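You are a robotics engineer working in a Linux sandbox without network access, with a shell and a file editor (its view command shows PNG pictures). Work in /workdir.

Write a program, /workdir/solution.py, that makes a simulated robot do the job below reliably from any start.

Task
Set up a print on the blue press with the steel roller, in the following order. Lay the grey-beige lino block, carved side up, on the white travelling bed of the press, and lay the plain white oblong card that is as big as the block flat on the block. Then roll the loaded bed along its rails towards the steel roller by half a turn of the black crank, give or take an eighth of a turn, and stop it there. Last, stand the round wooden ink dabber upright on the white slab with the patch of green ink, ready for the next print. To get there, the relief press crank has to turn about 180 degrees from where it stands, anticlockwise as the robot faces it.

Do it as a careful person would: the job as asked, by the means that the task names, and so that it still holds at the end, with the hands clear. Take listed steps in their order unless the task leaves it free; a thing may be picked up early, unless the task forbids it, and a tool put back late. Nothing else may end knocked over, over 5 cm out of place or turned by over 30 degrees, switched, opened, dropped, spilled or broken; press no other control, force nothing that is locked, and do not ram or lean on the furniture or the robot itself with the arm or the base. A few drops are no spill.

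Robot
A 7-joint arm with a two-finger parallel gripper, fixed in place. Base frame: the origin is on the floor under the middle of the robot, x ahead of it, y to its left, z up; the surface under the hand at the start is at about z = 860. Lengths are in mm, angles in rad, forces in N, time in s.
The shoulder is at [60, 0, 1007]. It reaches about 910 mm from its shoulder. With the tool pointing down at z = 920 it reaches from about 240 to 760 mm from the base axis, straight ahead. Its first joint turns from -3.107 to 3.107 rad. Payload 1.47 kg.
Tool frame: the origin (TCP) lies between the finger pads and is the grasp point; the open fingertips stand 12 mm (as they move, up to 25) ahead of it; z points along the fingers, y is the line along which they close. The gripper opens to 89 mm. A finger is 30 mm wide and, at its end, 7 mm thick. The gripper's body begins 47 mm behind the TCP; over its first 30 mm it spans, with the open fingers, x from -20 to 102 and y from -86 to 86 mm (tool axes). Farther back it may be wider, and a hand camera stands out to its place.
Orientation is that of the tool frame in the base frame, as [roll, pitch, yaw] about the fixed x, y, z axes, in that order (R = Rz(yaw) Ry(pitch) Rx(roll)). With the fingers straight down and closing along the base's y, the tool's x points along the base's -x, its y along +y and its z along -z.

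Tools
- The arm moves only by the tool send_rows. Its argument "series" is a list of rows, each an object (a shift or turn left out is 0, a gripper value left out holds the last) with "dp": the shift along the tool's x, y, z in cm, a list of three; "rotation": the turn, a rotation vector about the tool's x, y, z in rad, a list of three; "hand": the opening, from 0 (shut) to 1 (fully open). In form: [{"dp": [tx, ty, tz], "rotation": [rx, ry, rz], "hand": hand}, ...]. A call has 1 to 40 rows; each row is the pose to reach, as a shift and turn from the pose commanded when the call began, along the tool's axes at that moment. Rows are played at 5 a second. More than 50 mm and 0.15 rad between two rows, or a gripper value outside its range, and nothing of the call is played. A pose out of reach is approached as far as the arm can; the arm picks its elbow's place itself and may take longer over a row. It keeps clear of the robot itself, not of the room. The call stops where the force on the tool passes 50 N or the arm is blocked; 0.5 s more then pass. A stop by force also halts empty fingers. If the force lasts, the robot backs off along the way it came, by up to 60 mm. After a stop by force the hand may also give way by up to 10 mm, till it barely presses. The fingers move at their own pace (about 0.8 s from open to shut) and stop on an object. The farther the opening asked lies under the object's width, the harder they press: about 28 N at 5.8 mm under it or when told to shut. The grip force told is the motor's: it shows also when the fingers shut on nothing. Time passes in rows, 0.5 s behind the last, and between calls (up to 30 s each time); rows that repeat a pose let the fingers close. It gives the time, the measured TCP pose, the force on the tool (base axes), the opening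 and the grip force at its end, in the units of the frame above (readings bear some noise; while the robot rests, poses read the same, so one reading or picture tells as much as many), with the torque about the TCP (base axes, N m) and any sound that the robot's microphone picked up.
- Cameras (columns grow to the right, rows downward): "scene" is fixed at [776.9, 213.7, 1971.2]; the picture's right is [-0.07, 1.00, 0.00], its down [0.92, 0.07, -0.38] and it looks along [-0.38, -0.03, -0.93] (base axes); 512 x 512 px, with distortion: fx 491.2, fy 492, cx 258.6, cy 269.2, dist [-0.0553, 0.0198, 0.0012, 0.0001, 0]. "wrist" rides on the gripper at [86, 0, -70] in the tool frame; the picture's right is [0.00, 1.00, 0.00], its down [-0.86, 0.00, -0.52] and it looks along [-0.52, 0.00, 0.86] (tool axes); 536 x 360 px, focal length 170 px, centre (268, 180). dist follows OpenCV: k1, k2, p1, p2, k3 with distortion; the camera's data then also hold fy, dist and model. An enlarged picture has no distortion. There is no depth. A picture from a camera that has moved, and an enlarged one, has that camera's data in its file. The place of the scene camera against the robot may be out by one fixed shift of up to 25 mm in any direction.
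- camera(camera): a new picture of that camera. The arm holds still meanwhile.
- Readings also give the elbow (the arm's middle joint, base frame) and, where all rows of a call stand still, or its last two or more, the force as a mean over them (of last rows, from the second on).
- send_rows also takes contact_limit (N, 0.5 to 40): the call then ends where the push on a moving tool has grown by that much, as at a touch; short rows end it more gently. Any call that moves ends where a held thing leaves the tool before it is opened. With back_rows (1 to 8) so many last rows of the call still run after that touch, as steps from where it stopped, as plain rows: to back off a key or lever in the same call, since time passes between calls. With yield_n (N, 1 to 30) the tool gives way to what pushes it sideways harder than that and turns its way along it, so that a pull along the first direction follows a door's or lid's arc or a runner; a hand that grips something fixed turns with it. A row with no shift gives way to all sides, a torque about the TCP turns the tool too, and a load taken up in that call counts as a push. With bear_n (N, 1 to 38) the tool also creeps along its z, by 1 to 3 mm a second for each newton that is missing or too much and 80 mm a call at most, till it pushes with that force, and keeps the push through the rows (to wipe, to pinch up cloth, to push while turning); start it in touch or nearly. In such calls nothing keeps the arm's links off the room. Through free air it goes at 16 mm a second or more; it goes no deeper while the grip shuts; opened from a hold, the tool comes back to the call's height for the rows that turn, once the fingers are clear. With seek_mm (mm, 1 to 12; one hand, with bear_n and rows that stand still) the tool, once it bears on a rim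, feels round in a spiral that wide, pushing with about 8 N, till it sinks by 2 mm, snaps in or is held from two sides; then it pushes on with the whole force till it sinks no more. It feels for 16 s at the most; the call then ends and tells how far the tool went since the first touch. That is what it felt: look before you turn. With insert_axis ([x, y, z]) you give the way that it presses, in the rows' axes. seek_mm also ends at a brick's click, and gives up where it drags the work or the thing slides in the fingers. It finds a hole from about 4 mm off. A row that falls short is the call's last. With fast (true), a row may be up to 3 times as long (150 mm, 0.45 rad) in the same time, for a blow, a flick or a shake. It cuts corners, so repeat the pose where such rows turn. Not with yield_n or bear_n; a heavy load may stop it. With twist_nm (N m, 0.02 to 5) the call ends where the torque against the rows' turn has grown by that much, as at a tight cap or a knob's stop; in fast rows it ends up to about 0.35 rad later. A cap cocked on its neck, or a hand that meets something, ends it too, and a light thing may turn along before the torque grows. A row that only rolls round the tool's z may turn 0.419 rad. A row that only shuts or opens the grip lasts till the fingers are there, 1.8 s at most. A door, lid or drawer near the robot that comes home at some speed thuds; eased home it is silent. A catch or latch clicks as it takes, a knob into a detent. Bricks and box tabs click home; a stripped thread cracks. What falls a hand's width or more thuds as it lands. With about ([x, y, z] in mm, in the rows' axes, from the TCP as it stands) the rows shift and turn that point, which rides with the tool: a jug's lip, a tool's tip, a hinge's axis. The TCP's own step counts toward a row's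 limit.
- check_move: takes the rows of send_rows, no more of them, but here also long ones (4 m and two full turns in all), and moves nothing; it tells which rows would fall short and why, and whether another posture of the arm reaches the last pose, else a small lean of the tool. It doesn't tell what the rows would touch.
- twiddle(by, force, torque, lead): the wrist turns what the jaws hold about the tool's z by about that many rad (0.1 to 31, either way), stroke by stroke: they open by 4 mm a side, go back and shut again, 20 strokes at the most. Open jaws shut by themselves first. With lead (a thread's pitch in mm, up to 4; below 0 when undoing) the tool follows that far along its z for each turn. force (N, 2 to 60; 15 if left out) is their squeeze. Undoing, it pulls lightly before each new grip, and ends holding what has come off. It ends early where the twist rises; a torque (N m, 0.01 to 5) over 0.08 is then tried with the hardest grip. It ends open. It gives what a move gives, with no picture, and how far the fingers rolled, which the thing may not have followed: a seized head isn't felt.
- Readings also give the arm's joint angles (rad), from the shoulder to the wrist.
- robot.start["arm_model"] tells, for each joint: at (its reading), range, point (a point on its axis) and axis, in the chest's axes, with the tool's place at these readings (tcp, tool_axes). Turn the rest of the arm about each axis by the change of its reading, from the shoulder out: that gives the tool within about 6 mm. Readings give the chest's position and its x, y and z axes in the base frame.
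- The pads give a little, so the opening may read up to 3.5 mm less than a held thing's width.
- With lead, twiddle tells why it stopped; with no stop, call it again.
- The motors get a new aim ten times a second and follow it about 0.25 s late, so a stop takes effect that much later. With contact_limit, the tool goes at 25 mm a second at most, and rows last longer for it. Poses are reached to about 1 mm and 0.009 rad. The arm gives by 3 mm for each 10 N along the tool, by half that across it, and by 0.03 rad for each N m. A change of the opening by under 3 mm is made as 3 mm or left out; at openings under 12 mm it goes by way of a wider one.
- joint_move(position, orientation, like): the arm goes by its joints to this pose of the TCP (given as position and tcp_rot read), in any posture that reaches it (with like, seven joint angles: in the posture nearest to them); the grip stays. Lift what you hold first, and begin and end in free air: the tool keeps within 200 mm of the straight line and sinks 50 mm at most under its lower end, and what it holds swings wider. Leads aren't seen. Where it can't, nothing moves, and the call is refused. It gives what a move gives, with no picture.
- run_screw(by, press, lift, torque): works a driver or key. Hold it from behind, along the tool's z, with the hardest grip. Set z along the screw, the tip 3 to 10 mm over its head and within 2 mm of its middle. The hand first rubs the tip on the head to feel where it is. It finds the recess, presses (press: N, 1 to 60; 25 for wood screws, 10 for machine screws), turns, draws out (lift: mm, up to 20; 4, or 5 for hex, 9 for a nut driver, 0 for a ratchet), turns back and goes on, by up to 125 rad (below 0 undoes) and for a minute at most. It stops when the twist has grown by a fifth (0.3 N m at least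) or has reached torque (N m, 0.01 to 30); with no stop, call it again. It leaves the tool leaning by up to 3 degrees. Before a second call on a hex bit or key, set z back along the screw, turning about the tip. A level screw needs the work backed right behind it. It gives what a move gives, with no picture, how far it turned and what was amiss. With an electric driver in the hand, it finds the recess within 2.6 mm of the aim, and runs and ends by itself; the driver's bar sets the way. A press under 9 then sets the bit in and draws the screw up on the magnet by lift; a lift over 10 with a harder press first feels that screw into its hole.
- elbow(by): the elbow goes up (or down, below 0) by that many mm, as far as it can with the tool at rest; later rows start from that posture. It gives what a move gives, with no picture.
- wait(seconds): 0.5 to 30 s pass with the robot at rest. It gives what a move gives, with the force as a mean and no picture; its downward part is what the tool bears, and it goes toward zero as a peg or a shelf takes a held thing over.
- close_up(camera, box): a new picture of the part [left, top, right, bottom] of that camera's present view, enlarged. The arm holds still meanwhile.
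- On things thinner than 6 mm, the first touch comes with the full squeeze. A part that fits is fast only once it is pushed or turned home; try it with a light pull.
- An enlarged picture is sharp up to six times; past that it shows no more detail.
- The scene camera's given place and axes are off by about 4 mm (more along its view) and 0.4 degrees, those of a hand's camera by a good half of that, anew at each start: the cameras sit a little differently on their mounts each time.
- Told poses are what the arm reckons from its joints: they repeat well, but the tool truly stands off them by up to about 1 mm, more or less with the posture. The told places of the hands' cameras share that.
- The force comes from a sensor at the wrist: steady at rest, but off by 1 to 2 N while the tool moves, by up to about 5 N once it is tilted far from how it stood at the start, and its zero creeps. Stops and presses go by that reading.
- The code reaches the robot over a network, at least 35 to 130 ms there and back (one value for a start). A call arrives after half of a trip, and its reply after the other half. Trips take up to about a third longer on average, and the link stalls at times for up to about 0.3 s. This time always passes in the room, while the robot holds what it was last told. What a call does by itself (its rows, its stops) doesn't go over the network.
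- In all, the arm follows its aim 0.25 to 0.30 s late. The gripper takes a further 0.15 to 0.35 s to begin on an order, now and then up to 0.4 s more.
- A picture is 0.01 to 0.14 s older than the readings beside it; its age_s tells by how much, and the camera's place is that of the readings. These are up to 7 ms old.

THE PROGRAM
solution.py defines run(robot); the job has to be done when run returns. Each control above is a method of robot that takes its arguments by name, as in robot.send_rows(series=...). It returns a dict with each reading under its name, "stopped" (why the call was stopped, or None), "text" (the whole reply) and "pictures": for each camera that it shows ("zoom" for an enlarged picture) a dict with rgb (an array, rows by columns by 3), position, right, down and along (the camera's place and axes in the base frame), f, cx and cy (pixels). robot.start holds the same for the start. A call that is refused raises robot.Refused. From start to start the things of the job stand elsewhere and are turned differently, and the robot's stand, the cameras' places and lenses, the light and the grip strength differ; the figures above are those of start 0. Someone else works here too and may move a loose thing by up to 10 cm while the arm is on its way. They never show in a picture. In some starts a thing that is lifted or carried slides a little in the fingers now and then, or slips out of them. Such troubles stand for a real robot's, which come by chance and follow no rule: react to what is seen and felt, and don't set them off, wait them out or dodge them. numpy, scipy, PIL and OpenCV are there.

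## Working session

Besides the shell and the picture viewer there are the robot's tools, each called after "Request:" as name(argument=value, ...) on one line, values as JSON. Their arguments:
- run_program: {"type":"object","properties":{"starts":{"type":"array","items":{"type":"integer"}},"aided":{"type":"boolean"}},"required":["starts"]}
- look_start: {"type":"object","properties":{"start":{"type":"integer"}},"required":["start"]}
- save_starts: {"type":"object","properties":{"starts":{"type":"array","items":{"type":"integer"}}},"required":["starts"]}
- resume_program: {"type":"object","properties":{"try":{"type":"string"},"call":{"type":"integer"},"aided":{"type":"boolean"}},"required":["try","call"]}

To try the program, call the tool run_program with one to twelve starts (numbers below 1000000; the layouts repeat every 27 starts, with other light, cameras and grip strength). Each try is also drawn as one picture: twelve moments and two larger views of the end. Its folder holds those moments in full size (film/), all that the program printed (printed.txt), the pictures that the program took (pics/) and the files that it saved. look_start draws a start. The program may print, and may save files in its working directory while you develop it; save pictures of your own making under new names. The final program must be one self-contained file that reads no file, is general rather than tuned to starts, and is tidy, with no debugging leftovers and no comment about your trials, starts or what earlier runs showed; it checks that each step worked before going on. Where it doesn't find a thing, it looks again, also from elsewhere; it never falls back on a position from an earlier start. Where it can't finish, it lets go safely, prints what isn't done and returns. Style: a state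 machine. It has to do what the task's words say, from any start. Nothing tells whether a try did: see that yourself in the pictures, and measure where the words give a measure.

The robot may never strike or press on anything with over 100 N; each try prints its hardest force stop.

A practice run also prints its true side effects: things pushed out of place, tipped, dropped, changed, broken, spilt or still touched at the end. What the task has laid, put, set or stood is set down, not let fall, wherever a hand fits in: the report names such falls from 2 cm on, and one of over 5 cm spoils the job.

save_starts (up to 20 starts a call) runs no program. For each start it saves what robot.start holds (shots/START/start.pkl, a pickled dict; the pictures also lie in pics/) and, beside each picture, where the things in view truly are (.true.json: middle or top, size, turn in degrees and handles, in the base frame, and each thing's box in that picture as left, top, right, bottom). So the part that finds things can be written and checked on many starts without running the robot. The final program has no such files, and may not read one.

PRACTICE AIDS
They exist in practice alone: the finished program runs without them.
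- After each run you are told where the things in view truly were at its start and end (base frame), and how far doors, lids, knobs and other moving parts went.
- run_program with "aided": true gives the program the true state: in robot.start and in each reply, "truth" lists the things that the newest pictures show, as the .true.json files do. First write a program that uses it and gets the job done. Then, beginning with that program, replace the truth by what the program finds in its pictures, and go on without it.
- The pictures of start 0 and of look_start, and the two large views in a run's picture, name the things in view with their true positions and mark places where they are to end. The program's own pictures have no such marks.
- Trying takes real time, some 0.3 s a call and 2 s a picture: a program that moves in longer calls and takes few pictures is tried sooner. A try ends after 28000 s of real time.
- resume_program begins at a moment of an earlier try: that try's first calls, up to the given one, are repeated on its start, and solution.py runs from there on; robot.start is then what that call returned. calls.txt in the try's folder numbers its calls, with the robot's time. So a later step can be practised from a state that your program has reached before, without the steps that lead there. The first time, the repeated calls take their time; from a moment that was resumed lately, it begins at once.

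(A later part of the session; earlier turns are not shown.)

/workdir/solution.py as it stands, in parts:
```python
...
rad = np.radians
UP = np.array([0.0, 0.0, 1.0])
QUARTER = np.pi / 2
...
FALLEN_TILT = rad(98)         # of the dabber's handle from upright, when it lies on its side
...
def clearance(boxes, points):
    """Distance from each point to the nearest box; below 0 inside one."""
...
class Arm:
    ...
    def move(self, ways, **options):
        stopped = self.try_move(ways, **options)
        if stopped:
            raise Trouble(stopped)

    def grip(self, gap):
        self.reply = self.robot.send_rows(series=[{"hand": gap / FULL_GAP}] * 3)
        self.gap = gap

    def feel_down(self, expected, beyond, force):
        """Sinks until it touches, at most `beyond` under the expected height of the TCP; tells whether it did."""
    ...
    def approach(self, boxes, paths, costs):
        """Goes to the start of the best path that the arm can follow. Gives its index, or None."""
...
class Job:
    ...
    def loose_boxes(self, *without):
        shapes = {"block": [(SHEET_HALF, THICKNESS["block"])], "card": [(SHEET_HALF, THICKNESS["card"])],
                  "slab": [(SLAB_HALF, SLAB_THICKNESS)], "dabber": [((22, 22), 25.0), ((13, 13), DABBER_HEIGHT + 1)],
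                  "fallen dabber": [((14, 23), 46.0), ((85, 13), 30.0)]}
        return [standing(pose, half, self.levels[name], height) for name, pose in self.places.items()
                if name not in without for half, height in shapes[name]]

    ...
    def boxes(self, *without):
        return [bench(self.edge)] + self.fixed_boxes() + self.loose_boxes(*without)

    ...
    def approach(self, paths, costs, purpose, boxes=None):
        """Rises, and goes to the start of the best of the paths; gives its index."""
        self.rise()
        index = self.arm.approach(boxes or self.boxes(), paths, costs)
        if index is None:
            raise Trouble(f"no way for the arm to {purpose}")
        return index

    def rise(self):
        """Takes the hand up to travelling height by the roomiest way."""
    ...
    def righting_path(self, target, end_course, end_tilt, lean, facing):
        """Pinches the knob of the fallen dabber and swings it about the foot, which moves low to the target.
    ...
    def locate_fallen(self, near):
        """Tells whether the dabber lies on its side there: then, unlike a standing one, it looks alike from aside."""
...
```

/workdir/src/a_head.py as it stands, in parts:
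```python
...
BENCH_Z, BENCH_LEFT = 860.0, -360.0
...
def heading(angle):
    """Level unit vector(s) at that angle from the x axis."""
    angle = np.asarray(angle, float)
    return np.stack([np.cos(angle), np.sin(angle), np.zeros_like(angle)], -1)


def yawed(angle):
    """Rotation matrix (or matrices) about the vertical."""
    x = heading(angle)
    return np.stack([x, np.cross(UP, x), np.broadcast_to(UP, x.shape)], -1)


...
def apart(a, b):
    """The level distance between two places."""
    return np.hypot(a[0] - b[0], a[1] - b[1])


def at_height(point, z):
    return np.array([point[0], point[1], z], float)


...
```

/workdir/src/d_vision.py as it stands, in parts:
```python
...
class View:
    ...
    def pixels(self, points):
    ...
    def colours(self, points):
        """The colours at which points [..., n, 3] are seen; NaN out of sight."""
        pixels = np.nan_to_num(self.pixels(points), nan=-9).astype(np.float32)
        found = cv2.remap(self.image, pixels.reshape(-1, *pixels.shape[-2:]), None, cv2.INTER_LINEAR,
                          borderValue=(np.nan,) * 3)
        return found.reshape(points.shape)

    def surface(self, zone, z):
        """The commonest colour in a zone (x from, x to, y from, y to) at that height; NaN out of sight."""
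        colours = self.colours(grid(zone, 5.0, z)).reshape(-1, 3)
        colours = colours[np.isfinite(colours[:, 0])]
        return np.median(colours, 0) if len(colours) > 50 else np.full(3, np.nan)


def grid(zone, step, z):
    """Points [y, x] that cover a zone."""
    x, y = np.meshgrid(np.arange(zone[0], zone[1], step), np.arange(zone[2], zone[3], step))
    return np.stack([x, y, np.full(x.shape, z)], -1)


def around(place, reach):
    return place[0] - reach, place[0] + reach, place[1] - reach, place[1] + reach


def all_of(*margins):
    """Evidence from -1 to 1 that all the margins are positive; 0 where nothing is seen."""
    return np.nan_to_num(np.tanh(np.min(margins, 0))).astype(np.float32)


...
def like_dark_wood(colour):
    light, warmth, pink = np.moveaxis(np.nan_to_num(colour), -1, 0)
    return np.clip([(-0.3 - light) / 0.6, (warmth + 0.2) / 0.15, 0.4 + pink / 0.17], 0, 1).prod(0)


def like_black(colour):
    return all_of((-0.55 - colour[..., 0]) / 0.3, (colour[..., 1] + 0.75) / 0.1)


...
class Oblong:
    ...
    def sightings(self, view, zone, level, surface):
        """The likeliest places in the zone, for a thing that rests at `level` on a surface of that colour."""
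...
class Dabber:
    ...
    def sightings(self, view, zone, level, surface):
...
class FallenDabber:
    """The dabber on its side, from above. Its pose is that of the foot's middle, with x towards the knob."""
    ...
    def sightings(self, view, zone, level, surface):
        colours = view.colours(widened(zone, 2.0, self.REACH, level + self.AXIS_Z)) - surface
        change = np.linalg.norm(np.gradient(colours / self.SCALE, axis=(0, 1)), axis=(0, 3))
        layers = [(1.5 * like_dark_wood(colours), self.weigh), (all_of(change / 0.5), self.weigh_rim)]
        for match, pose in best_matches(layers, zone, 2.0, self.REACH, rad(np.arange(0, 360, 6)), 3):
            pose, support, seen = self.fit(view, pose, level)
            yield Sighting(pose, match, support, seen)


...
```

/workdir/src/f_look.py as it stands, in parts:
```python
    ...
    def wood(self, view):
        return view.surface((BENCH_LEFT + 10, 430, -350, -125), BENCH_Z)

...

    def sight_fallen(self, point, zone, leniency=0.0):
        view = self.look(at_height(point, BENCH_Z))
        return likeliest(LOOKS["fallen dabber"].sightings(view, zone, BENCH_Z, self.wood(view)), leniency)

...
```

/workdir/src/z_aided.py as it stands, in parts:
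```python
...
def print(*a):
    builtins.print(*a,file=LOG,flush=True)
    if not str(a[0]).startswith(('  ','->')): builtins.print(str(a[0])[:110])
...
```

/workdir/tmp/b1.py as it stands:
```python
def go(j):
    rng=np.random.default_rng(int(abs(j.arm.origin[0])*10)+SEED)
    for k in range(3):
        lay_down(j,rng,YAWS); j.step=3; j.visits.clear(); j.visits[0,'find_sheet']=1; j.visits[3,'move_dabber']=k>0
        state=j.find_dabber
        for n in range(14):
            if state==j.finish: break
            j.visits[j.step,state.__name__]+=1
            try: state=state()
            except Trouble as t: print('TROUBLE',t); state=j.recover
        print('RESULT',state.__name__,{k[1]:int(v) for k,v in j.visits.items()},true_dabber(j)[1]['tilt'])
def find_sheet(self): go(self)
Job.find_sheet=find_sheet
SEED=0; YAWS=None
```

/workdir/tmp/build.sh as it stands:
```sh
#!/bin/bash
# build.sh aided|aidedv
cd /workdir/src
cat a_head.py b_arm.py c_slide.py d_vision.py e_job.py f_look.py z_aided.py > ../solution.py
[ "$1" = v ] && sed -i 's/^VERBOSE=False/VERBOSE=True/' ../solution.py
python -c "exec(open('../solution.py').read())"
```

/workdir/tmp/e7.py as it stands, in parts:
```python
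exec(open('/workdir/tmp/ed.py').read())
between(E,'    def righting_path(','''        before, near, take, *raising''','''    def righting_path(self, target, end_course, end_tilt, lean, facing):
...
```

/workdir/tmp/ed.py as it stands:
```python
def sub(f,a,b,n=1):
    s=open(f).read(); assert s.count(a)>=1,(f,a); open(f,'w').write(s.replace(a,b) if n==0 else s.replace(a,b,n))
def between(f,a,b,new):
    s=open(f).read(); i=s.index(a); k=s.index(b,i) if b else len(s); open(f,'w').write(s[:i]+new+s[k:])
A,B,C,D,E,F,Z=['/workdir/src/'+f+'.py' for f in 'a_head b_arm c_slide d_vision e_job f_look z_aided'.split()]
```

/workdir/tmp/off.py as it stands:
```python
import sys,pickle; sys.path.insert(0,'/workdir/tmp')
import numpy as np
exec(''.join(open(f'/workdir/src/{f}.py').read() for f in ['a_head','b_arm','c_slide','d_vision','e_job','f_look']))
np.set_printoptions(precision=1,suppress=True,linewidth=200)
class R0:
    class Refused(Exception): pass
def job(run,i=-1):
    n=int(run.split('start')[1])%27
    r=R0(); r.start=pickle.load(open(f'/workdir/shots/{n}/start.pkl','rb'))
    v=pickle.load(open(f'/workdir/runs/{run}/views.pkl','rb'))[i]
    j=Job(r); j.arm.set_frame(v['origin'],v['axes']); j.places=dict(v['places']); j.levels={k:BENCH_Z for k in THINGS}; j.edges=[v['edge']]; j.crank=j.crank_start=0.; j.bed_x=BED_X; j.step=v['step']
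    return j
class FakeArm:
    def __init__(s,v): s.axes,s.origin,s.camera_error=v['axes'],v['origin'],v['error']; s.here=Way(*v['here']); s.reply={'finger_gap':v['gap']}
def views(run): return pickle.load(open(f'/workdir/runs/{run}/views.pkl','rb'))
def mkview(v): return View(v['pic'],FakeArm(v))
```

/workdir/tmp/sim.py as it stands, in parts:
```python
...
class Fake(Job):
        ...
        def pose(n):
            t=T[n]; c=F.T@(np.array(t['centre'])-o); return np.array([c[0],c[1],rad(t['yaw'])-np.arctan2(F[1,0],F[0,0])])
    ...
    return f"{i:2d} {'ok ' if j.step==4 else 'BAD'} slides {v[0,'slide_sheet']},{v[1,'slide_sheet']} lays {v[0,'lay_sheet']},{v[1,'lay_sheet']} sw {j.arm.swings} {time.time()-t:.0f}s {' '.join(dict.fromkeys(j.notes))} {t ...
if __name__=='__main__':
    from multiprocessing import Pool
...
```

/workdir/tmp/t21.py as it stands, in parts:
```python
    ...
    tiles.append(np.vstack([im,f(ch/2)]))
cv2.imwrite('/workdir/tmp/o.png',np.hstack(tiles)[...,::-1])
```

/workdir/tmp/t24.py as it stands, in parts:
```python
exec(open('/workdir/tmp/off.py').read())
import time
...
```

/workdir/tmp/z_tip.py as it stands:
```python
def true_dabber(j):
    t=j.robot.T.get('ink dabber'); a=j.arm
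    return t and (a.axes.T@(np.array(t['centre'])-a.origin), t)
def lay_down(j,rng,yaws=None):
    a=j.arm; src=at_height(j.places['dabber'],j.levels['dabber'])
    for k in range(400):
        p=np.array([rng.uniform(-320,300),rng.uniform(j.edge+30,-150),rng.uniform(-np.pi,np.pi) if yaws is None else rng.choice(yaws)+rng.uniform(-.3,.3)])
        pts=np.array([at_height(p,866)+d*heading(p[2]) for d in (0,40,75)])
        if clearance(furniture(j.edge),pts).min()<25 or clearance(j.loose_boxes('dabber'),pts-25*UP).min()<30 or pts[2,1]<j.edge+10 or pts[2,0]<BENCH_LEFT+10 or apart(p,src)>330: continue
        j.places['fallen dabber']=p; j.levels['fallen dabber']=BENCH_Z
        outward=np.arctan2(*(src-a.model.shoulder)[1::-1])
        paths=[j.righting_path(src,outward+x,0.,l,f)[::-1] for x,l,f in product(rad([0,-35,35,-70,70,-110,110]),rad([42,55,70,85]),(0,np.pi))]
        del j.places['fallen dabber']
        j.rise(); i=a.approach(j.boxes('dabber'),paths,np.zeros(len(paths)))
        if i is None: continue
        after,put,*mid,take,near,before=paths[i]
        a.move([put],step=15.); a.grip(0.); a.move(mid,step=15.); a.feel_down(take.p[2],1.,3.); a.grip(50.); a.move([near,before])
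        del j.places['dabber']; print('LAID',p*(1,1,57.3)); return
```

```bash
cd /workdir; for d in runs/074*; do echo == $d; sed -n '/^-> \|LAID/,$p' $d/log.txt | grep -v "approach\|swing" | cut -c1-150; done
```

```text
== runs/074_start5021
LAID [-144.2 -173.2 -177. ]
  bench True slab [ 305.3 -294.5  -45.2] z860 err [ 0.3 -0.3 -0.3] z860 t0 edge -378.0 up True
  bench False dabber - z860 edge -378.0 up True
   fallen? [-144.  -178.   181.7] 0.63 0.69 1.0
   fallen? [-142. -179.  180.] 0.74 0.83 1.0
   fallen? [-142.  -177.   183.1] 0.80 0.95 1.0
  dabber - z860 FALLEN [-142. -179.  180.]
-> right_dabber (step 3, t=174)
   feel False -0.2
   grip 0 25.7 27.8
   feel True -1.2
   grip 60 60.0 0.2
-> find_dabber (step 3, t=205)
  bench True slab [ 305.3 -294.4  -45.2] z860 err [ 0.3 -0.2 -0.3] z860 t0 edge -377.8 up True
  bench True dabber [-244.  -202.8    0. ] z860 err [ 1.2 -0.2  0. ] z860 t0 edge -378.0 up True
  dabber [-244.  -202.8    0. ] z860 err [ 1.2 -0.2  0. ] z860 t0
-> move_dabber (step 3, t=225)
   grip 0 26.9 25.5
   feel True -1.0
   grip 60 60.0 0.0
-> find_dabber (step 3, t=253)
  bench True slab [ 305.4 -294.6  -45.2] z860 err [ 0.4 -0.4 -0.3] z860 t0 edge -377.9 up True
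  dabber [ 305.4 -292.6    0. ] z868 err [0.4 0.6 0. ] z868 t0
-> finish (step 4, t=270)
RESULT finish {'find_sheet': 1, 'move_dabber': 1, 'find_dabber': 3, 'right_dabber': 1} 0
   grip 0 25.7 27.9
   feel False -0.6
   grip 50 49.9 0.0
LAID [  11.3 -167.1 -164.9]
  bench True slab [ 305.2 -294.4  -45.1] z860 err [ 0.2 -0.2 -0.3] z860 t0 edge -377.8 up True
  bench False dabber - z860 edge -377.8 up True
   fallen? [  10.  -169.8  196.6] 0.59 0.93 1.0
   fallen? [  18.  -166.8  193.7] 0.68 0.72 1.0
   fallen? [  16.  -166.8  198.3] 0.66 0.69 1.0
   grip 89 88.3 0.1
Not finished (the dabber is nowhere to be seen): the dabber does not stand on the slab.
== runs/074_start5022
LAID [-242.1 -289.8 -168.3]
  bench True slab [ 361.1 -276.5   20.5] z860 err [-0.9 -0.1 -0.4] z860 t0 edge -379.0 up True
  bench False dabber - z860 edge -379.0 up False
   fallen? [-256.  -282.   200.9] 0.59 0.79 1.0
   fallen? [-245.  -286.   193.7] 0.64 0.71 1.0
   fallen? [-245.  -284.   196.6] 0.73 0.86 1.0
  dabber - z860 FALLEN [-245.  -286.   193.7]
-> right_dabber (step 3, t=147)
   feel False -0.4
   grip 0 25.6 28.0
   feel True 1.6
   grip 60 60.1 0.0
-> find_dabber (step 3, t=177)
  bench True slab [ 361.1 -276.4   20.5] z860 err [-0.9  0.  -0.4] z860 t0 edge -378.8 up True
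  bench True dabber [-261.  -278.8    0. ] z860 err [-1.5 -0.9 -0. ] z860 t0 edge -378.8 up True
  dabber [-261.  -278.8    0. ] z860 err [-1.5 -0.9 -0. ] z860 t0
-> move_dabber (step 3, t=196)
   grip 0 26.8 26.1
   feel True -0.8
   grip 60 60.5 0.1
-> find_dabber (step 3, t=224)
  bench True slab [ 361.2 -276.3   20.5] z860 err [-0.8  0.1 -0.4] z860 t0 edge -378.5 up True
  dabber [ 362.2 -274.3    0. ] z868 err [-0.5  2.8 -0. ] z868 t0
-> finish (step 4, t=242)
RESULT finish {'find_sheet': 1, 'move_dabber': 1, 'find_dabber': 3, 'right_dabber': 1} 0
   grip 0 25.2 27.8
   feel True 0.0
   grip 50 50.1 0.0
LAID [ 170.8 -159.   -30.7]
  bench True slab [ 361.4 -276.5   20.5] z860 err [-0.6 -0.1 -0.4] z860 t0 edge -378.5 up True
  bench False dabber - z860 edge -378.5 up False
   fallen? [-363.  -254.5  178.6] 0.57 0.69 1.0
   fallen? [-364.  -177.5  195.1] 0.55 0.64 1.0
   fallen? [ 174.  -156.5  326.9] 0.54 0.81 1.0
   grip 89 88.4 0.0
Not finished (the dabber is nowhere to be seen): the dabber does not stand on the slab.
== runs/074_start5027
LAID [-242.1 -339.   109.8]
  bench True slab [ 347.1 -242.3  -61. ] z860 err [ 0.4 -1.  -0.1] z860 t0 edge -377.9 up True
  bench True dabber [-237.  -328.9    0. ] z860 err [ 10.2 -25.6   0. ] z844 t98 edge -377.9 up True
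   fallen? [-232.  -335.9  116.9] 0.69 0.95 1.0
   fallen? [-234.  -336.9  110.9] 0.76 0.98 1.0
  dabber - z860 FALLEN [-232.  -335.9  116.9]
-> right_dabber (step 3, t=96)
   feel False -0.1
   grip 0 25.2 28.0
   feel True 0.0
   grip 60 60.0 0.0
-> find_dabber (step 3, t=127)
  bench True slab [ 347.2 -242.2  -61. ] z860 err [ 0.5 -0.9 -0.1] z860 t0 edge -377.3 up True
  bench True dabber [-259.  -322.3    0. ] z860 err [ 0.1 -0.1  0. ] z860 t0 edge -377.3 up True
  dabber [-259.  -322.3    0. ] z860 err [ 0.1 -0.1  0. ] z860 t0
-> move_dabber (step 3, t=148)
   grip 0 26.8 26.5
   feel True -2.4
   grip 60 59.5 0.1
-> find_dabber (step 3, t=175)
  bench True slab [ 347.  -242.4  -61. ] z860 err [ 0.2 -1.1 -0.1] z860 t0 edge -376.8 up True
  dabber [ 348.  -239.4    0. ] z868 err [0.2 0.9 0. ] z868 t0
-> finish (step 4, t=192)
RESULT finish {'find_sheet': 1, 'move_dabber': 1, 'find_dabber': 3, 'right_dabber': 1} 0
   grip 0 25.6 27.9
   feel False -0.2
   grip 50 49.6 0.0
LAID [ 247.1 -289.8  173.7]
  bench True slab [ 347.2 -242.2  -61. ] z860 err [ 0.4 -0.9 -0.1] z860 t0 edge -376.6 up True
  bench False dabber - z860 edge -376.6 up True
   fallen? [ 250.  -292.6  177.1] 0.61 0.95 1.0
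   fallen? [ 264.  -294.6  177.1] 0.67 0.81 1.0
   fallen? [-361.  -258.6  174.3] 0.54 0.67 1.0
   fallen? [ 251.  -292.6  178.3] 0.59 0.90 1.0
   fallen? [ 264.  -294.6  175.4] 0.63 0.90 1.0
   fallen? [-363.  -178.6  180.3] 0.55 0.71 1.0
   grip 89 88.3 0.0
Not finished (the dabber is nowhere to be seen): the dabber does not stand on the slab.
```

```bash
cd /workdir; cat > tmp/t25.py <<'P'
exec(open('/workdir/tmp/off.py').read())
import glob,os
D=[]
for d in sorted(glob.glob('/workdir/runs/07[3-9]*')+glob.glob('/workdir/runs/08*')):
    run=os.path.basename(d); T=None
    if not os.path.exists(d+'/views.pkl'): continue
    for i,w in enumerate(views(run)):
        T=w['truth'].get('ink dabber')
        if T and T['tilt']>60 and T['centre'][2]>860 and w['calls'][0]=='view':
            D.append((run,i,w,w['axes'].T@(np.array(T['centre'])-w['origin'])))
if __name__=='__main__':
    tiles=[]
    for run,i,w,m in D:
        v=mkview(w)
        if apart(v.eye,m)>95 or 'sight_fallen' not in w['calls']: continue
        g=grid(around(m,70),.7,879)[::-1]; px=np.nan_to_num(v.pixels(g),nan=-9).astype(np.float32)
        im=cv2.remap(w['pic']['rgb'],px,None,cv2.INTER_CUBIC)[:200,:200].copy(); col=v.colours(g)[:200,:200]-v.surface((-350,430,-350,-125),860)
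        cv2.putText(im,f'{run[-4:]}:{i}',(2,12),0,.45,(255,255,255))
        f=lambda a: np.repeat(np.clip(np.nan_to_num(a)*255,0,255).astype(np.uint8)[...,None],3,2)
        tiles.append(np.vstack([im,f(like_dark_wood(col)),f(.5+col[...,2]/.6)]))
    print(len(D),len(tiles)); tiles=tiles[::2][:8]
    cv2.imwrite('/workdir/tmp/o.png',np.hstack(tiles)[...,::-1])
P
python tmp/t25.py
```

```text
142 18
```

View /workdir/tmp/o.png

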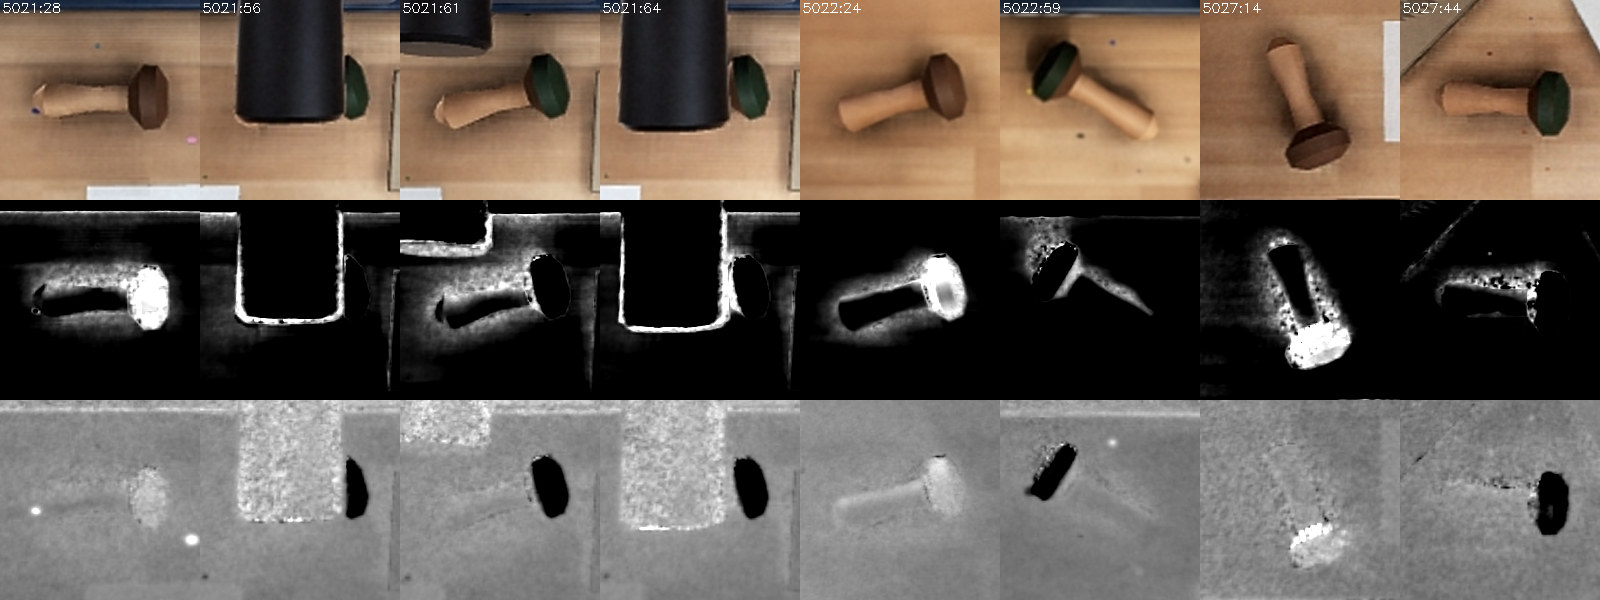

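```bash
cd /workdir; cat > tmp/e8.py <<'P'
exec(open('/workdir/tmp/ed.py').read())
sub(D,'def like_black(colour):','''def like_ink(colour):
    light, _, pink = np.moveaxis(np.nan_to_num(colour), -1, 0)
    return np.clip([(-0.3 - light) / 0.6, (-0.15 - pink) / 0.15], 0, 1).prod(0)


def like_black(colour):''')
sub(D,'''        layers = [(1.5 * like_dark_wood(colours), self.weigh), (all_of(change / 0.5), self.weigh_rim)]
''','''        foot = np.maximum(like_dark_wood(colours), like_ink(colours))
        layers = [(1.5 * foot, self.weigh), (all_of(change / 0.5), self.weigh_rim)]
''')
P
python tmp/e8.py; cat > tmp/t26.py <<'P'
__name__='x'; exec(open('/workdir/tmp/t25.py').read())
FD=FallenDabber(); J={}
for run,i,w,m in D:
    v=mkview(w); d=apart(v.eye,m)
    if d>float(sys.argv[1]) or 'has_moved' in w['calls']: continue
    j=J.setdefault(run,None) or job(run); J[run]=j
    S=list(FD.sightings(v,around(m,70),BENCH_Z,j.wood(v))); s=max(S,key=lambda s:s.match+s.support)
    e=(at_height(s.pose,878)+35.2*heading(s.pose[2])-m)@yawed(s.pose[2])
    print(run[-4:],i,'d%.0f'%d,m[:2],'yaw %.0f'%np.degrees(s.pose[2]),'err',e[:2],'%.2f %.2f %.1f'%s[1:])
P
python tmp/t26.py 130
```

```text
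5022 13 d46 [ 225.8 -232.7] yaw 84 err [-0.2  2.1] 0.57 1.00 1.0
5022 14 d2 [ 225.8 -232.7] yaw 84 err [-0.1  1.1] 0.58 0.88 1.0
5022 16 d3 [ 225.8 -232.7] yaw 85 err [-0.   1.2] 0.61 0.98 1.0
5022 18 d78 [ 225.8 -232.7] yaw 84 err [0.9 1.4] 0.66 0.93 1.0
5021 10 d82 [-178.3 -179.4] yaw 183 err [-0.9 -0. ] 0.76 0.90 1.0
5021 11 d98 [-178.3 -179.4] yaw 183 err [-1.9  0. ] 0.71 0.79 1.0
5021 12 d101 [-178.3 -179.4] yaw 183 err [-0.9 -1. ] 0.81 1.00 1.0
5021 13 d87 [-178.3 -179.4] yaw 185 err [-0.9 -0.1] 0.77 0.93 1.0
5021 16 d87 [-178.3 -179.4] yaw 183 err [-1.9  0. ] 0.77 0.98 1.0
5021 17 d59 [-178.3 -179.4] yaw 181 err [-1.8 -0.1] 0.72 0.90 1.0
5021 18 d103 [-178.3 -179.4] yaw 183 err [-0.9 -0. ] 0.81 0.93 1.0
5021 19 d85 [-178.3 -179.4] yaw 183 err [-1.9  0. ] 0.76 0.93 1.0
5021 21 d77 [-178.3 -179.4] yaw 183 err [ 0.1 -0.1] 0.77 0.88 1.0
5021 23 d96 [-178.3 -179.4] yaw 182 err [-0.8  0.1] 0.77 0.95 1.0
5021 24 d98 [-178.3 -179.4] yaw 185 err [-0.9 -0.1] 0.71 0.93 1.0
5021 25 d98 [-178.3 -179.4] yaw 183 err [-1.9 -1. ] 0.72 0.93 1.0
5021 28 d35 [-178.3 -179.4] yaw 180 err [-0.8 -0.8] 0.74 0.88 1.0
5021 29 d77 [-178.3 -179.4] yaw 183 err [-0.9 -0. ] 0.80 0.93 1.0
5021 42 d97 [ -22.3 -178. ] yaw 197 err [-1.5 -0.6] 0.73 0.95 1.0
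5021 44 d96 [ -22.3 -178. ] yaw 197 err [-1.5 -0.6] 0.75 0.98 1.0
5021 46 d56 [ -22.3 -178. ] yaw 181 err [ 0.  -7.1] 0.56 0.83 1.0
5021 48 d94 [ -22.3 -178. ] yaw 197 err [-2.4 -0.3] 0.70 0.98 1.0
5021 50 d95 [ -22.3 -178. ] yaw 197 err [-1.2  0.4] 0.64 0.98 1.0
5021 52 d95 [ -22.3 -178. ] yaw 197 err [-2.4 -0.3] 0.64 0.95 1.0
5021 54 d123 [ -22.3 -178. ] yaw 198 err [-0.5  0. ] 0.74 0.93 1.0
5021 56 d38 [ -22.3 -178. ] yaw 191 err [-0.7 -1.4] 0.47 0.74 1.0
5021 58 d45 [ -22.3 -178. ] yaw 198 err [-1.2  1.3] 0.62 0.76 1.0
5021 61 d55 [ -22.3 -178. ] yaw 195 err [-0.2 -0.8] 0.66 0.93 1.0
5021 62 d86 [ -22.3 -178. ] yaw 192 err [-2.7  0. ] 0.58 0.81 1.0
5021 64 d44 [ -22.3 -178. ] yaw 199 err [-1.1  2.2] 0.63 0.69 1.0
5022 10 d83 [-277.2 -292.7] yaw 195 err [1.3 0.9] 0.76 0.93 1.0
5022 11 d50 [-277.2 -292.7] yaw 192 err [0.5 0.2] 0.65 0.81 1.0
5022 12 d93 [-277.2 -292.7] yaw 197 err [1.  0.8] 0.75 0.93 1.0
5022 15 d126 [-277.2 -292.7] yaw 197 err [0.3 2. ] 0.66 0.74 1.0
5022 16 d87 [-277.2 -292.7] yaw 197 err [ 0.7 -0.2] 0.76 0.86 1.0
5022 19 d54 [-277.2 -292.7] yaw 192 err [0.5 0.4] 0.64 0.79 1.0
5022 20 d93 [-277.2 -292.7] yaw 197 err [2.  0.5] 0.67 0.98 1.0
5022 23 d25 [-277.2 -292.7] yaw 194 err [2.5 0.8] 0.63 0.71 1.0
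5022 24 d82 [-277.2 -292.7] yaw 197 err [2.  0.5] 0.73 0.83 1.0
5022 36 d130 [ 203.  -175.1] yaw 330 err [ 9.8 -2. ] 0.20 0.79 0.8
5022 39 d106 [ 203.  -175.1] yaw 327 err [-3.1  0.3] 0.64 0.88 1.0
5022 42 d60 [ 203.  -175.1] yaw 327 err [-2.  -1.6] 0.59 0.83 1.0
5022 43 d46 [ 203.  -175.1] yaw 325 err [-1.7 -1.1] 0.67 0.83 1.0
5022 46 d103 [ 203.  -175.1] yaw 327 err [-2.2  0.8] 0.66 0.88 1.0
5022 51 d120 [ 203.  -175.1] yaw 324 err [-0.6  0.1] 0.51 0.86 0.9
5022 57 d35 [ 203.  -175.1] yaw 327 err [-2.  -1.6] 0.60 0.93 1.0
5022 58 d112 [ 203.  -175.1] yaw 336 err [-10.3   3.6] 0.62 0.86 1.0
5022 59 d33 [ 203.  -175.1] yaw 327 err [-2.  -1.6] 0.54 0.95 1.0
5027 10 d42 [-247.2 -303.2] yaw 111 err [-1.6 -0.8] 0.70 0.81 1.0
5027 11 d125 [-247.2 -303.2] yaw 110 err [-1.2 -0.8] 0.72 0.83 1.0
5027 12 d107 [-247.2 -303.2] yaw 111 err [-2.5 -0.4] 0.77 0.92 0.9
5027 13 d31 [-247.2 -303.2] yaw 117 err [-0.1  1.1] 0.70 0.88 1.0
5027 14 d80 [-247.2 -303.2] yaw 111 err [-1.2 -0. ] 0.77 0.98 1.0
5027 25 d87 [ 214.8 -289.5] yaw 176 err [-2.   1.2] 0.77 0.95 1.0
5027 26 d87 [ 214.8 -289.5] yaw 174 err [-1.1  1.2] 0.65 0.98 1.0
5027 29 d112 [ 214.8 -289.5] yaw 179 err [-1.8  1.1] 0.79 0.95 1.0
5027 30 d54 [ 214.8 -289.5] yaw 177 err [-1.  2.] 0.64 0.93 1.0
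5027 31 d84 [ 214.8 -289.5] yaw 180 err [-2.8  1. ] 0.71 0.98 1.0
5027 33 d112 [ 214.8 -289.5] yaw 179 err [-1.8  1.1] 0.77 0.98 1.0
5027 35 d125 [ 214.8 -289.5] yaw 173 err [-1.1  0.3] 0.60 0.98 1.0
5027 36 d81 [ 214.8 -289.5] yaw 179 err [-1.8  1.1] 0.72 0.98 1.0
5027 39 d57 [ 214.8 -289.5] yaw 177 err [-1.9  1.1] 0.67 1.00 1.0
5027 40 d81 [ 214.8 -289.5] yaw 177 err [-1.9  1.1] 0.76 0.98 1.0
5027 42 d38 [ 214.8 -289.5] yaw 176 err [-2.   1.2] 0.70 1.00 1.0
5027 44 d52 [ 214.8 -289.5] yaw 176 err [-1.   1.3] 0.70 0.98 1.0
5027 47 d42 [ 214.8 -289.5] yaw 177 err [-0.9  1.2] 0.57 0.98 1.0
5027 48 d98 [ 214.8 -289.5] yaw 176 err [-2.   1.2] 0.77 1.00 1.0
5027 50 d41 [ 214.8 -289.5] yaw 176 err [-2.   1.2] 0.69 0.95 1.0
5027 52 d55 [ 214.8 -289.5] yaw 177 err [-0.9  0.2] 0.72 0.95 1.0
5027 55 d104 [ 214.8 -289.5] yaw 172 err [-1.3  1.1] 0.48 1.00 1.0
```

```bash
cd /workdir; cat >> tmp/z_tip.py <<'P'
def turn_away(j,rng,p):
    a=j.arm
    if not j.locate_fallen(p): print('NOT FOUND'); return
    for k in range(60):
        t=np.array([p[0]+rng.uniform(-80,80),rng.uniform(-290,-235),BENCH_Z]); y=QUARTER+rng.uniform(-.4,.2)
        if t[0]<-310 or clearance(j.loose_boxes('fallen dabber'),np.array([t+d*heading(y) for d in (0,40,80)])-25*UP).min()<35: continue
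        paths=[j.righting_path(t,y,FALLEN_TILT,l,f) for l,f in product(rad([98,118,138]),(0,np.pi))]
        j.rise(); i=a.approach(j.boxes('fallen dabber'),paths,np.zeros(6))
        if i is None: continue
        before,near,take,*mid,put,after=paths[i]; a.move([near,take],step=15.); a.grip(0.); a.move(mid,step=12.); a.feel_down(put.p[2],5.,3.); a.grip(60.); a.move([after])
        print('TURNED',t,np.degrees(y)); break
    del j.places['fallen dabber']
P
sed -i "s/print('LAID',p\*(1,1,57.3)); return/print('  LAID',p*(1,1,57.3)); return p/" tmp/z_tip.py
sed -i "s/lay_down(j,rng,YAWS); j.step=3/p=lay_down(j,rng,YAWS); k==1 and turn_away(j,rng,p); j.step=3/; s/SEED=0/SEED=1/; s/print('RESULT',state.__name__,/print('RESULT '+state.__name__,/" tmp/b1.py
bash tmp/build.sh; cat tmp/z_tip.py tmp/b1.py >> solution.py
cat > tmp/lg.sh <<'P'
#!/bin/bash
for d in /workdir/runs/$1*; do echo == $(basename $d); sed -n '/LAID/,$p' $d/log.txt | grep -v "approach [0-9]\|swing\|bench True\|grip [56]0\|find_dabber (" | cut -c1-130; done
P
```

```text
(no output)
```

Request:
run_program(starts=[5027,5023,5026], aided=true)

```text
start 5027: the program ran to its end; ended at 715 s after 489 calls; force stops 0; side effects: none; picture: runs/075_start5027/film.png
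truly, at the start (base frame, mm): lino block middle [514.0, -303.0, 863.0], turned -45.0 degrees; relief press bed top top [720.0, 3.0, 946.0], turned -90.0 degrees; printing card middle [430.0, -30.0, 860.0], turned -89.0 degrees; relief press crank middle [712.0, -160.0, 984.0], turned to 0.0 degrees (shut 0.0, open 667.0); ink dabber middle [574.0, 151.0, 907.0], turned -163.0 degrees; ink slab middle [476.0, -507.0, 864.0], turned -151.0 degrees
truly, at the end (base frame, mm): lino block middle [514.0, -303.0, 863.0], turned -45.0 degrees; relief press bed top top [720.0, 3.0, 946.0], turned -90.0 degrees; printing card middle [430.0, -30.0, 860.0], turned -89.0 degrees; relief press crank middle [712.0, -160.0, 984.0], turned to 0.0 degrees (shut 0.0, open 667.0); ink dabber middle [476.0, -507.0, 915.0], turned -70.0 degrees; ink slab middle [476.0, -507.0, 864.0], turned -151.0 degrees; cosmos blossom middle [420.0, -630.0, 862.0], turned 0.0 degrees; flower press screw middle [580.0, -690.0, 1033.0], turned to 0.0 degrees (shut 0.0, open 1440.0); cosmos blossom middle [420.0, -700.0, 862.0], turned 0.0 degrees; flower press platen middle [580.0, -690.0, 926.0], slid to 0.0 (shut 0.0, open 33.0); acorn badge middle [415.0, -880.0, 862.0], turned 0.0 degrees
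truly, parts that move: relief press crank turns from 0 (shut) to 667 (open) degrees: 0 at the start, 0 to 0 on the way, 0 at the end; relief press bed slides from 0 (shut) to 326 (open) mm: 0 at the start, 0 to 0 on the way, 0 at the end; tenth drying rack leaf turns from 0 (shut) to 40 (open) degrees: -0 at the start, -0 to -0 on the way, -0 at the end; ninth drying rack leaf turns from 0 (shut) to 40 (open) degrees: -0 at the start, -0 to -0 on the way, -0 at the end; eighth drying rack leaf turns from 0 (shut) to 40 (open) degrees: -0 at the start, -0 to -0 on the way, -0 at the end; seventh drying rack leaf turns from 0 (shut) to 40 (open) degrees: -0 at the start, -0 to -0 on the way, -0 at the end; sixth drying rack leaf turns from 0 (shut) to 40 (open) degrees: -0 at the start, -0 to -0 on the way, -0 at the end; flower press screw turns from 0 (shut) to 1440 (open) degrees: 0 at the start, 0 to 0 on the way, 0 at the end
TROUBLE
RESULT finish
RESULT finish
RESULT finish
{'move_d3': 2}

start 5023: the program ran to its end; ended at 1039 s after 738 calls; force stops 0; side effects: ink dabber tipped; picture: runs/075_start5023/film.png
truly, at the start (base frame, mm): lino block middle [624.0, 25.0, 863.0], turned 135.0 degrees; relief press bed top top [684.0, 334.0, 946.0], turned -45.0 degrees; printing card middle [502.0, 106.0, 860.0], turned -44.0 degrees; relief press crank middle [793.0, 213.0, 984.0], turned to 0.0 degrees (shut 0.0, open 667.0); ink dabber middle [414.0, 303.0, 907.0], turned 174.0 degrees; ink slab middle [795.0, -68.0, 864.0], turned 9.0 degrees; tenth drying rack leaf middle [399.0, 653.0, 1065.0], turned to -0.0 degrees (shut 0.0, open 40.0); poster painting middle [382.0, 636.0, 984.0], its own corners [[218.0, 641.0, 984.0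], [419.0, 477.0, 983.0], [546.0, 631.0, 984.0], [345.0, 796.0, 983.0]], 100% lying open; ninth drying rack leaf middle [399.0, 653.0, 980.0], turned to -0.0 degrees (shut 0.0, open 40.0)
truly, at the end (base frame, mm): lino block middle [624.0, 25.0, 863.0], turned 135.0 degrees; relief press bed top top [684.0, 334.0, 946.0], turned -45.0 degrees; printing card middle [502.0, 106.0, 860.0], turned -44.0 degrees; relief press crank middle [793.0, 213.0, 984.0], turned to 0.0 degrees (shut 0.0, open 667.0); ink dabber middle [712.0, 71.0, 878.0], turned -168.0 degrees; ink slab middle [795.0, -68.0, 864.0], turned 9.0 degrees; relief press bed middle [684.0, 334.0, 940.0], slid to 0.0 (shut 0.0, open 326.0)
truly, parts that move: relief press crank turns from 0 (shut) to 667 (open) degrees: 0 at the start, 0 to 0 on the way, 0 at the end; tenth drying rack leaf turns from 0 (shut) to 40 (open) degrees: -0 at the start, -0 to -0 on the way, -0 at the end; ninth drying rack leaf turns from 0 (shut) to 40 (open) degrees: -0 at the start, -0 to -0 on the way, -0 at the end; relief press bed slides from 0 (shut) to 326 (open) mm: 0 at the start, 0 to 0 on the way, 0 at the end; lino drawer slides from 0 (shut) to 416 (open) mm: 0 at the start, 0 to 0 on the way, 0 at the end; eighth drying rack leaf turns from 0 (shut) to 40 (open) degrees: -0 at the start, -0 to -0 on the way, -0 at the end; seventh drying rack leaf turns from 0 (shut) to 40 (open) degrees: -0 at the start, -0 to -0 on the way, -0 at the end; sixth drying rack leaf turns from 0 (shut) to 40 (open) degrees: -0 at the start, -0 to -0 on the way, -0 at the end
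RESULT finish
NOT FOUND
RESULT finish
TROUBLE
TROUBLE
Not finished (the dabber is nowhere to be seen): the dabber does not stand on the slab.
{'right_3': 2, 'recove3': 2}

start 5026: the program ran to its end; ended at 765 s after 555 calls; force stops 0; side effects: none; picture: runs/075_start5026/film.png
truly, at the start (base frame, mm): lino block middle [356.0, 360.0, 863.0], turned -93.0 degrees; relief press bed top top [197.0, 620.0, 946.0], turned 0.0 degrees; printing card middle [230.0, 330.0, 860.0], turned 1.0 degrees; relief press crank middle [360.0, 612.0, 984.0], turned to 0.0 degrees (shut 0.0, open 667.0); ink dabber middle [136.0, 464.0, 907.0], turned -116.0 degrees; ink slab middle [584.0, 386.0, 864.0], turned 179.0 degrees; relief press bed middle [197.0, 620.0, 940.0], slid to 0.0 (shut 0.0, open 326.0)
truly, at the end (base frame, mm): lino block middle [356.0, 360.0, 863.0], turned -93.0 degrees; relief press bed top top [197.0, 620.0, 946.0], turned 0.0 degrees; printing card middle [230.0, 330.0, 860.0], turned 1.0 degrees; relief press crank middle [360.0, 612.0, 984.0], turned to 0.0 degrees (shut 0.0, open 667.0); ink dabber middle [460.0, 357.0, 907.0], turned -18.0 degrees; ink slab middle [584.0, 386.0, 864.0], turned 179.0 degrees; cosmos blossom middle [830.0, 320.0, 862.0], turned 90.0 degrees; flower press screw middle [890.0, 480.0, 1033.0], turned to 0.0 degrees (shut 0.0, open 1440.0); cosmos blossom middle [900.0, 320.0, 862.0], turned 90.0 degrees
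truly, parts that move: relief press crank turns from 0 (shut) to 667 (open) degrees: 0 at the start, 0 to 0 on the way, 0 at the end; relief press bed slides from 0 (shut) to 326 (open) mm: 0 at the start, 0 to 0 on the way, 0 at the end; tenth drying rack leaf turns from 0 (shut) to 40 (open) degrees: -0 at the start, -0 to -0 on the way, -0 at the end; ninth drying rack leaf turns from 0 (shut) to 40 (open) degrees: -0 at the start, -0 to -0 on the way, -0 at the end; eighth drying rack leaf turns from 0 (shut) to 40 (open) degrees: -0 at the start, -0 to -0 on the way, -0 at the end; seventh drying rack leaf turns from 0 (shut) to 40 (open) degrees: -0 at the start, -0 to -0 on the way, -0 at the end; flower press platen slides from 0 (shut) to 33 (open) mm: 0 at the start, 0 to 0 on the way, 0 at the end; sixth drying rack leaf turns from 0 (shut) to 40 (open) degrees: -0 at the start, -0 to -0 on the way, -0 at the end
RESULT finish
TURNED
Not finished (the dabber is nowhere to be seen): the dabber does not stand on the slab.
{'right_3': 2}
```

```bash
cd /workdir; bash tmp/lg.sh 075
```

```text
== 075_start5023
  LAID [-136.6 -173.2  178.7]
  bench False dabber - z860 edge -378.5 up True
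   fallen? [-139.  -172.5  183.1] 0.64 0.62 1.0
   fallen? [-137.  -174.5  177.1] 0.68 0.83 1.0
   fallen? [-136.  -172.5  181.4] 0.72 0.88 1.0
  dabber - z860 FALLEN [-137.  -174.5  177.1]
-> right_dabber (step 3, t=190)
   feel False 0.3
   grip 0 25.6 23.5
   feel True 0.4
  dabber [-245.  -202.5    0. ] z860 err [-0.6 -0.2 -0. ] z860 t0
-> move_dabber (step 3, t=240)
   approach None/42 q [ 0.4 -0.3  0.   1.9  0.1  1.3 -0.3]
   grip 0 26.3 22.5
   feel True -0.7
   fallen? [ 199.3 -239.6   90. ] 0.67 0.79 1.0
   fallen? [ 216.3 -231.6  125.7] 0.65 0.69 1.0
  dabber [ 200.3 -207.6    0. ] z868 err [0.7 1.  0. ] z868 t0
-> finish (step 4, t=298)
RESULT finish {'find_sheet': 1, 'move_dabber': 1, 'find_dabber': 3, 'right_dabber': 1} 0
   grip 0 25.6 23.8
   feel True -0.3
  LAID [  -9.2 -337.2  -10.8]
NOT FOUND
   fallen? [ -12.  -346.4  352.6] 0.55 0.93 1.0
   fallen? [ -12.  -346.4  352.3] 0.58 0.88 1.0
  dabber - z860 FALLEN [ -12.  -346.4  352.6]
-> right_dabber (step 3, t=384)
   feel False -0.4
   grip 0 25.2 24.0
   feel True -1.6
  dabber [ 279.  -322.4    0. ] z860 err [-1.1  0.9 -0. ] z860 t0
-> move_dabber (step 3, t=450)
   grip 0 26.3 21.8
   feel True -1.4
   fallen? [ 198.3 -237.6   85.7] 0.67 0.81 1.0
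   fallen? [ 207.3 -239.6  108.3] 0.63 0.69 1.0
  dabber [ 199.3 -204.6    0. ] z868 err [-0.4  1.3 -0. ] z868 t0
-> finish (step 4, t=502)
RESULT finish {'find_sheet': 1, 'move_dabber': 2, 'find_dabber': 3, 'right_dabber': 1} 0
   approach None/56 q [-0.4  0.2  0.   1.5  0.4  1.4 -1.3]
   approach None/56 q [-0.4  0.2  0.   1.5  0.4  1.4 -1.3]
   approach None/56 q [-0.4  0.2  0.   1.5  0.4  1.4 -1.3]
   approach None/56 q [-0.4  0.2  0.   1.5  0.4  1.4 -1.3]
   approach None/56 q [-0.4  0.2  0.   1.5  0.4  1.4 -1.3]
   grip 0 25.6 24.0
   feel False -0.5
  LAID [  10.2 -153.7  -24. ]
  bench False dabber - z860 edge -378.5 up True
   fallen? [   9.  -154.5  337.7] 0.56 0.80 0.8
   fallen? [   8.  -154.5  338.9] 0.58 0.86 0.9
   fallen? [   1.  -143.5  325.7] 0.45 0.79 1.0
   fallen? [   9.  -153.5  337.5] 0.60 0.98 1.0
   fallen? [ 169.  -212.5   90. ] 0.58 0.69 1.0
   fallen? [  10.  -155.5  338.9] 0.61 0.93 1.0
   fallen? [  10.  -153.5  337.5] 0.49 0.79 1.0
   fallen? [   8.  -151.5  336. ] 0.47 0.88 1.0
   fallen? [   9.  -151.5  334.6] 0.53 0.95 1.0
  dabber - z860 FALLEN [   8.  -151.5  336. ]
-> right_dabber (step 3, t=741)
   approach None/56 q [-0.1  0.   0.   1.5  0.2  1.4 -0.8]
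   approach None/32 q [-0.1  0.   0.   1.5  0.2  1.4 -0.8]
TROUBLE no way for the arm to stand the dabber up
   grip 89 88.6 0.0
  bench False dabber - z860 edge -378.5 up True
   fallen? [  10.  -152.5  334.6] 0.57 0.97 0.8
   fallen? [   9.  -153.5  337.5] 0.48 0.88 1.0
   fallen? [   9.  -152.5  336. ] 0.55 0.95 1.0
  dabber - z860 FALLEN [   9.  -153.5  337.5]
-> right_dabber (step 3, t=844)
   approach None/56 q [-0.   0.   0.   1.5  0.2  1.4 -0.8]
   approach None/32 q [-0.   0.   0.   1.5  0.2  1.4 -0.8]
TROUBLE no way for the arm to stand the dabber up
   grip 89 88.6 0.1
  bench False dabber - z860 edge -378.5 up True
   fallen? [   9.  -154.5  336.3] 0.56 0.83 0.8
   fallen? [  -1.  -150.5  340.6] 0.56 0.76 0.8
   fallen? [   8.  -153.5  337.5] 0.61 0.93 1.0
   fallen? [ 168.  -212.5   87.1] 0.58 0.62 1.0
   fallen? [   6.  -151.5  336. ] 0.61 0.76 1.0
   fallen? [  10.  -153.5  337.5] 0.48 0.74 1.0
   grip 89 88.6 0.0
Not finished (the dabber is nowhere to be seen): the dabber does not stand on the slab.
== 075_start5026
  LAID [-292.  -185.7  -32.8]
   fallen? [-293.  -185.6  328.6] 0.65 0.93 1.0
   fallen? [-292.  -184.6  326.9] 0.65 0.98 1.0
  dabber - z860 FALLEN [-293.  -185.6  328.6]
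-> right_dabber (step 3, t=94)
   feel False 0.9
   grip 0 24.8 27.9
   feel True -2.1
  dabber [-290.  -203.6    0. ] z860 err [ 1.  -0.2 -0. ] z860 t0
-> move_dabber (step 3, t=148)
   grip 0 26.6 25.5
   feel True -0.9
  dabber [ 223.7 -234.4    0. ] z868 err [ 1.9  1.6 -0. ] z868 t0
-> finish (step 4, t=197)
RESULT finish {'find_sheet': 1, 'move_dabber': 1, 'find_dabber': 3, 'right_dabber': 1} 0
   grip 0 25.5 27.9
   feel False -0.4
  LAID [  95.7 -272.5 -105.5]
   fallen? [  87.7 -270.5  256.6] 0.67 0.93 1.0
   fallen? [  86.7 -269.5  258. ] 0.71 0.95 1.0
   grip 0 25.5 27.9
   feel True 0.5
TURNED [ 114.2 -262.4  860. ] 98.20735660384453
  bench False dabber - z860 edge -379.9 up True
   fallen? [ 117.  -263.9  100.6] 0.73 0.90 1.0
   fallen? [ 117.  -263.9  100.3] 0.77 0.95 1.0
   fallen? [ 115.  -262.9   97.4] 0.77 0.98 1.0
  dabber - z860 FALLEN [ 117.  -263.9  100.3]
-> right_dabber (step 3, t=355)
   approach None/56 q [ 0.5  0.1 -0.   1.4  0.2  1.5 -1.1]
   feel False -0.3
   grip 0 25.5 28.2
   feel True 5.9
  bench False dabber - z860 edge -380.3 up True
   fallen? [ 100.  -263.3  183.1] 0.64 1.00 1.0
   fallen? [ 102.  -265.3  181.7] 0.69 0.90 1.0
   fallen? [  99.  -263.3  183.1] 0.75 0.98 1.0
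  dabber - z860 FALLEN [ 102.  -265.3  181.7]
-> right_dabber (step 3, t=495)
   feel False -0.1
   grip 0 25.2 28.1
   feel True -3.9
  bench False dabber - z860 edge -380.4 up True
   fallen? [  72.  -253.4   10.6] 0.56 0.71 1.0
   fallen? [  73.  -253.4    0. ] 0.59 0.74 1.0
   fallen? [  77.  -257.4   18.3] 0.55 0.69 1.0
   fallen? [ 228.  -219.4  228. ] 0.54 0.74 1.0
   fallen? [  65.  -251.4  334.6] 0.48 0.69 1.0
   fallen? [  72.  -249.4   -4.3] 0.57 0.71 1.0
   fallen? [  77.  -258.4   21.1] 0.55 0.71 1.0
   fallen? [  76.  -256.4    0. ] 0.58 0.76 1.0
   fallen? [  73.  -252.4    4.3] 0.56 0.71 1.0
   fallen? [  77.  -258.4   19.7] 0.58 0.69 1.0
   fallen? [  79.  -246.4  252.3] 0.51 0.64 1.0
   fallen? [  73.  -251.4   -1.4] 0.58 0.79 1.0
   fallen? [  77.  -258.4   19.7] 0.53 0.74 1.0
   fallen? [  82.  -251.4  297.2] 0.59 0.64 1.0
   fallen? [  77.  -255.4    2.9] 0.61 0.67 1.0
   fallen? [  79.  -258.4   25.7] 0.53 0.69 1.0
   fallen? [ 202.  -212.4  287.8] 0.66 0.52 1.0
   fallen? [-361.  -176.4  181.4] 0.49 0.67 1.0
   fallen? [  76.  -256.4    7.4] 0.56 0.71 1.0
   fallen? [  73.  -252.4    0. ] 0.56 0.76 1.0
   fallen? [  77.  -258.4   19.7] 0.57 0.67 1.0
   grip 89 88.4 0.0
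Not finished (the dabber is nowhere to be seen): the dabber does not stand on the slab.
== 075_start5027
  LAID [-283.1 -190.5  -15.1]
   fallen? [-288.  -217.6  356.9] 0.61 0.86 1.0
   fallen? [-288.  -216.6  355.5] 0.61 0.90 1.0
  dabber - z860 FALLEN [-288.  -217.6  356.9]
-> right_dabber (step 3, t=96)
   feel False 0.3
   grip 0 25.2 28.6
   feel True 0.6
  dabber [-291.  -216.6    0. ] z860 err [ 0.3 -1.  -0. ] z860 t0
-> move_dabber (step 3, t=149)
   grip 0 26.8 26.6
   feel False -14.1
TROUBLE the dabber didn't come down where it should
   feel True 53.6
   grip 44 43.2 0.1
  dabber [ 351.4 -241.8    0. ] z868 err [ 2.6  1.2 -0. ] z868 t0
-> finish (step 4, t=199)
RESULT finish {'find_sheet': 1, 'move_dabber': 1, 'find_dabber': 3, 'right_dabber': 1, 'recover': 1} 0
   grip 0 25.6 27.7
   feel False -0.7
  LAID [ 235.7 -330.5 -174.6]
   fallen? [ 236.7 -338.5  181.7] 0.69 0.86 1.0
   fallen? [ 236.7 -338.5  184.6] 0.73 0.79 1.0
  bench False dabber - z860 edge -376.9 up True
   fallen? [ 246.  -341.9  175.7] 0.58 0.83 1.0
   fallen? [ 236.  -338.9  183.1] 0.69 0.88 1.0
   fallen? [ 239.  -337.9  184.6] 0.74 0.90 1.0
  dabber - z860 FALLEN [ 236.  -338.9  183.1]
-> right_dabber (step 3, t=342)
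   feel False -0.0
   grip 0 25.6 28.2
   feel True -0.8
  dabber [ 235.  -318.2    0. ] z860 err [ 1.  2. -0.] z860 t0
-> move_dabber (step 3, t=404)
   grip 0 26.4 26.1
   feel True -1.1
  dabber [ 348.4 -242.9    0. ] z868 err [ 1.6  2.1 -0. ] z868 t0
-> finish (step 4, t=444)
RESULT finish {'find_sheet': 1, 'move_dabber': 2, 'find_dabber': 3, 'right_dabber': 1} 0
   grip 0 25.6 28.2
   feel False -1.1
  LAID [  82.6 -278.9 -115.5]
  bench False dabber - z860 edge -376.0 up True
   fallen? [  78.  -276.   246.3] 0.55 0.95 1.0
   fallen? [  77.  -276.   247.7] 0.56 0.90 1.0
   fallen? [  74. -275.  252.] 0.58 0.76 1.0
  dabber - z860 FALLEN [  77.  -276.   247.7]
-> right_dabber (step 3, t=609)
   feel False -0.4
   grip 0 25.6 28.0
   feel True -0.6
  dabber [  57. -305.    0.] z860 err [ 0.  -1.2 -0. ] z860 t0
-> move_dabber (step 3, t=674)
   grip 0 26.8 25.5
   feel True -1.0
  dabber [ 347.4 -239.8    0. ] z868 err [ 0.6  1.1 -0. ] z868 t0
-> finish (step 4, t=715)
RESULT finish {'find_sheet': 1, 'move_dabber': 2, 'find_dabber': 3, 'right_dabber': 1} 0
```

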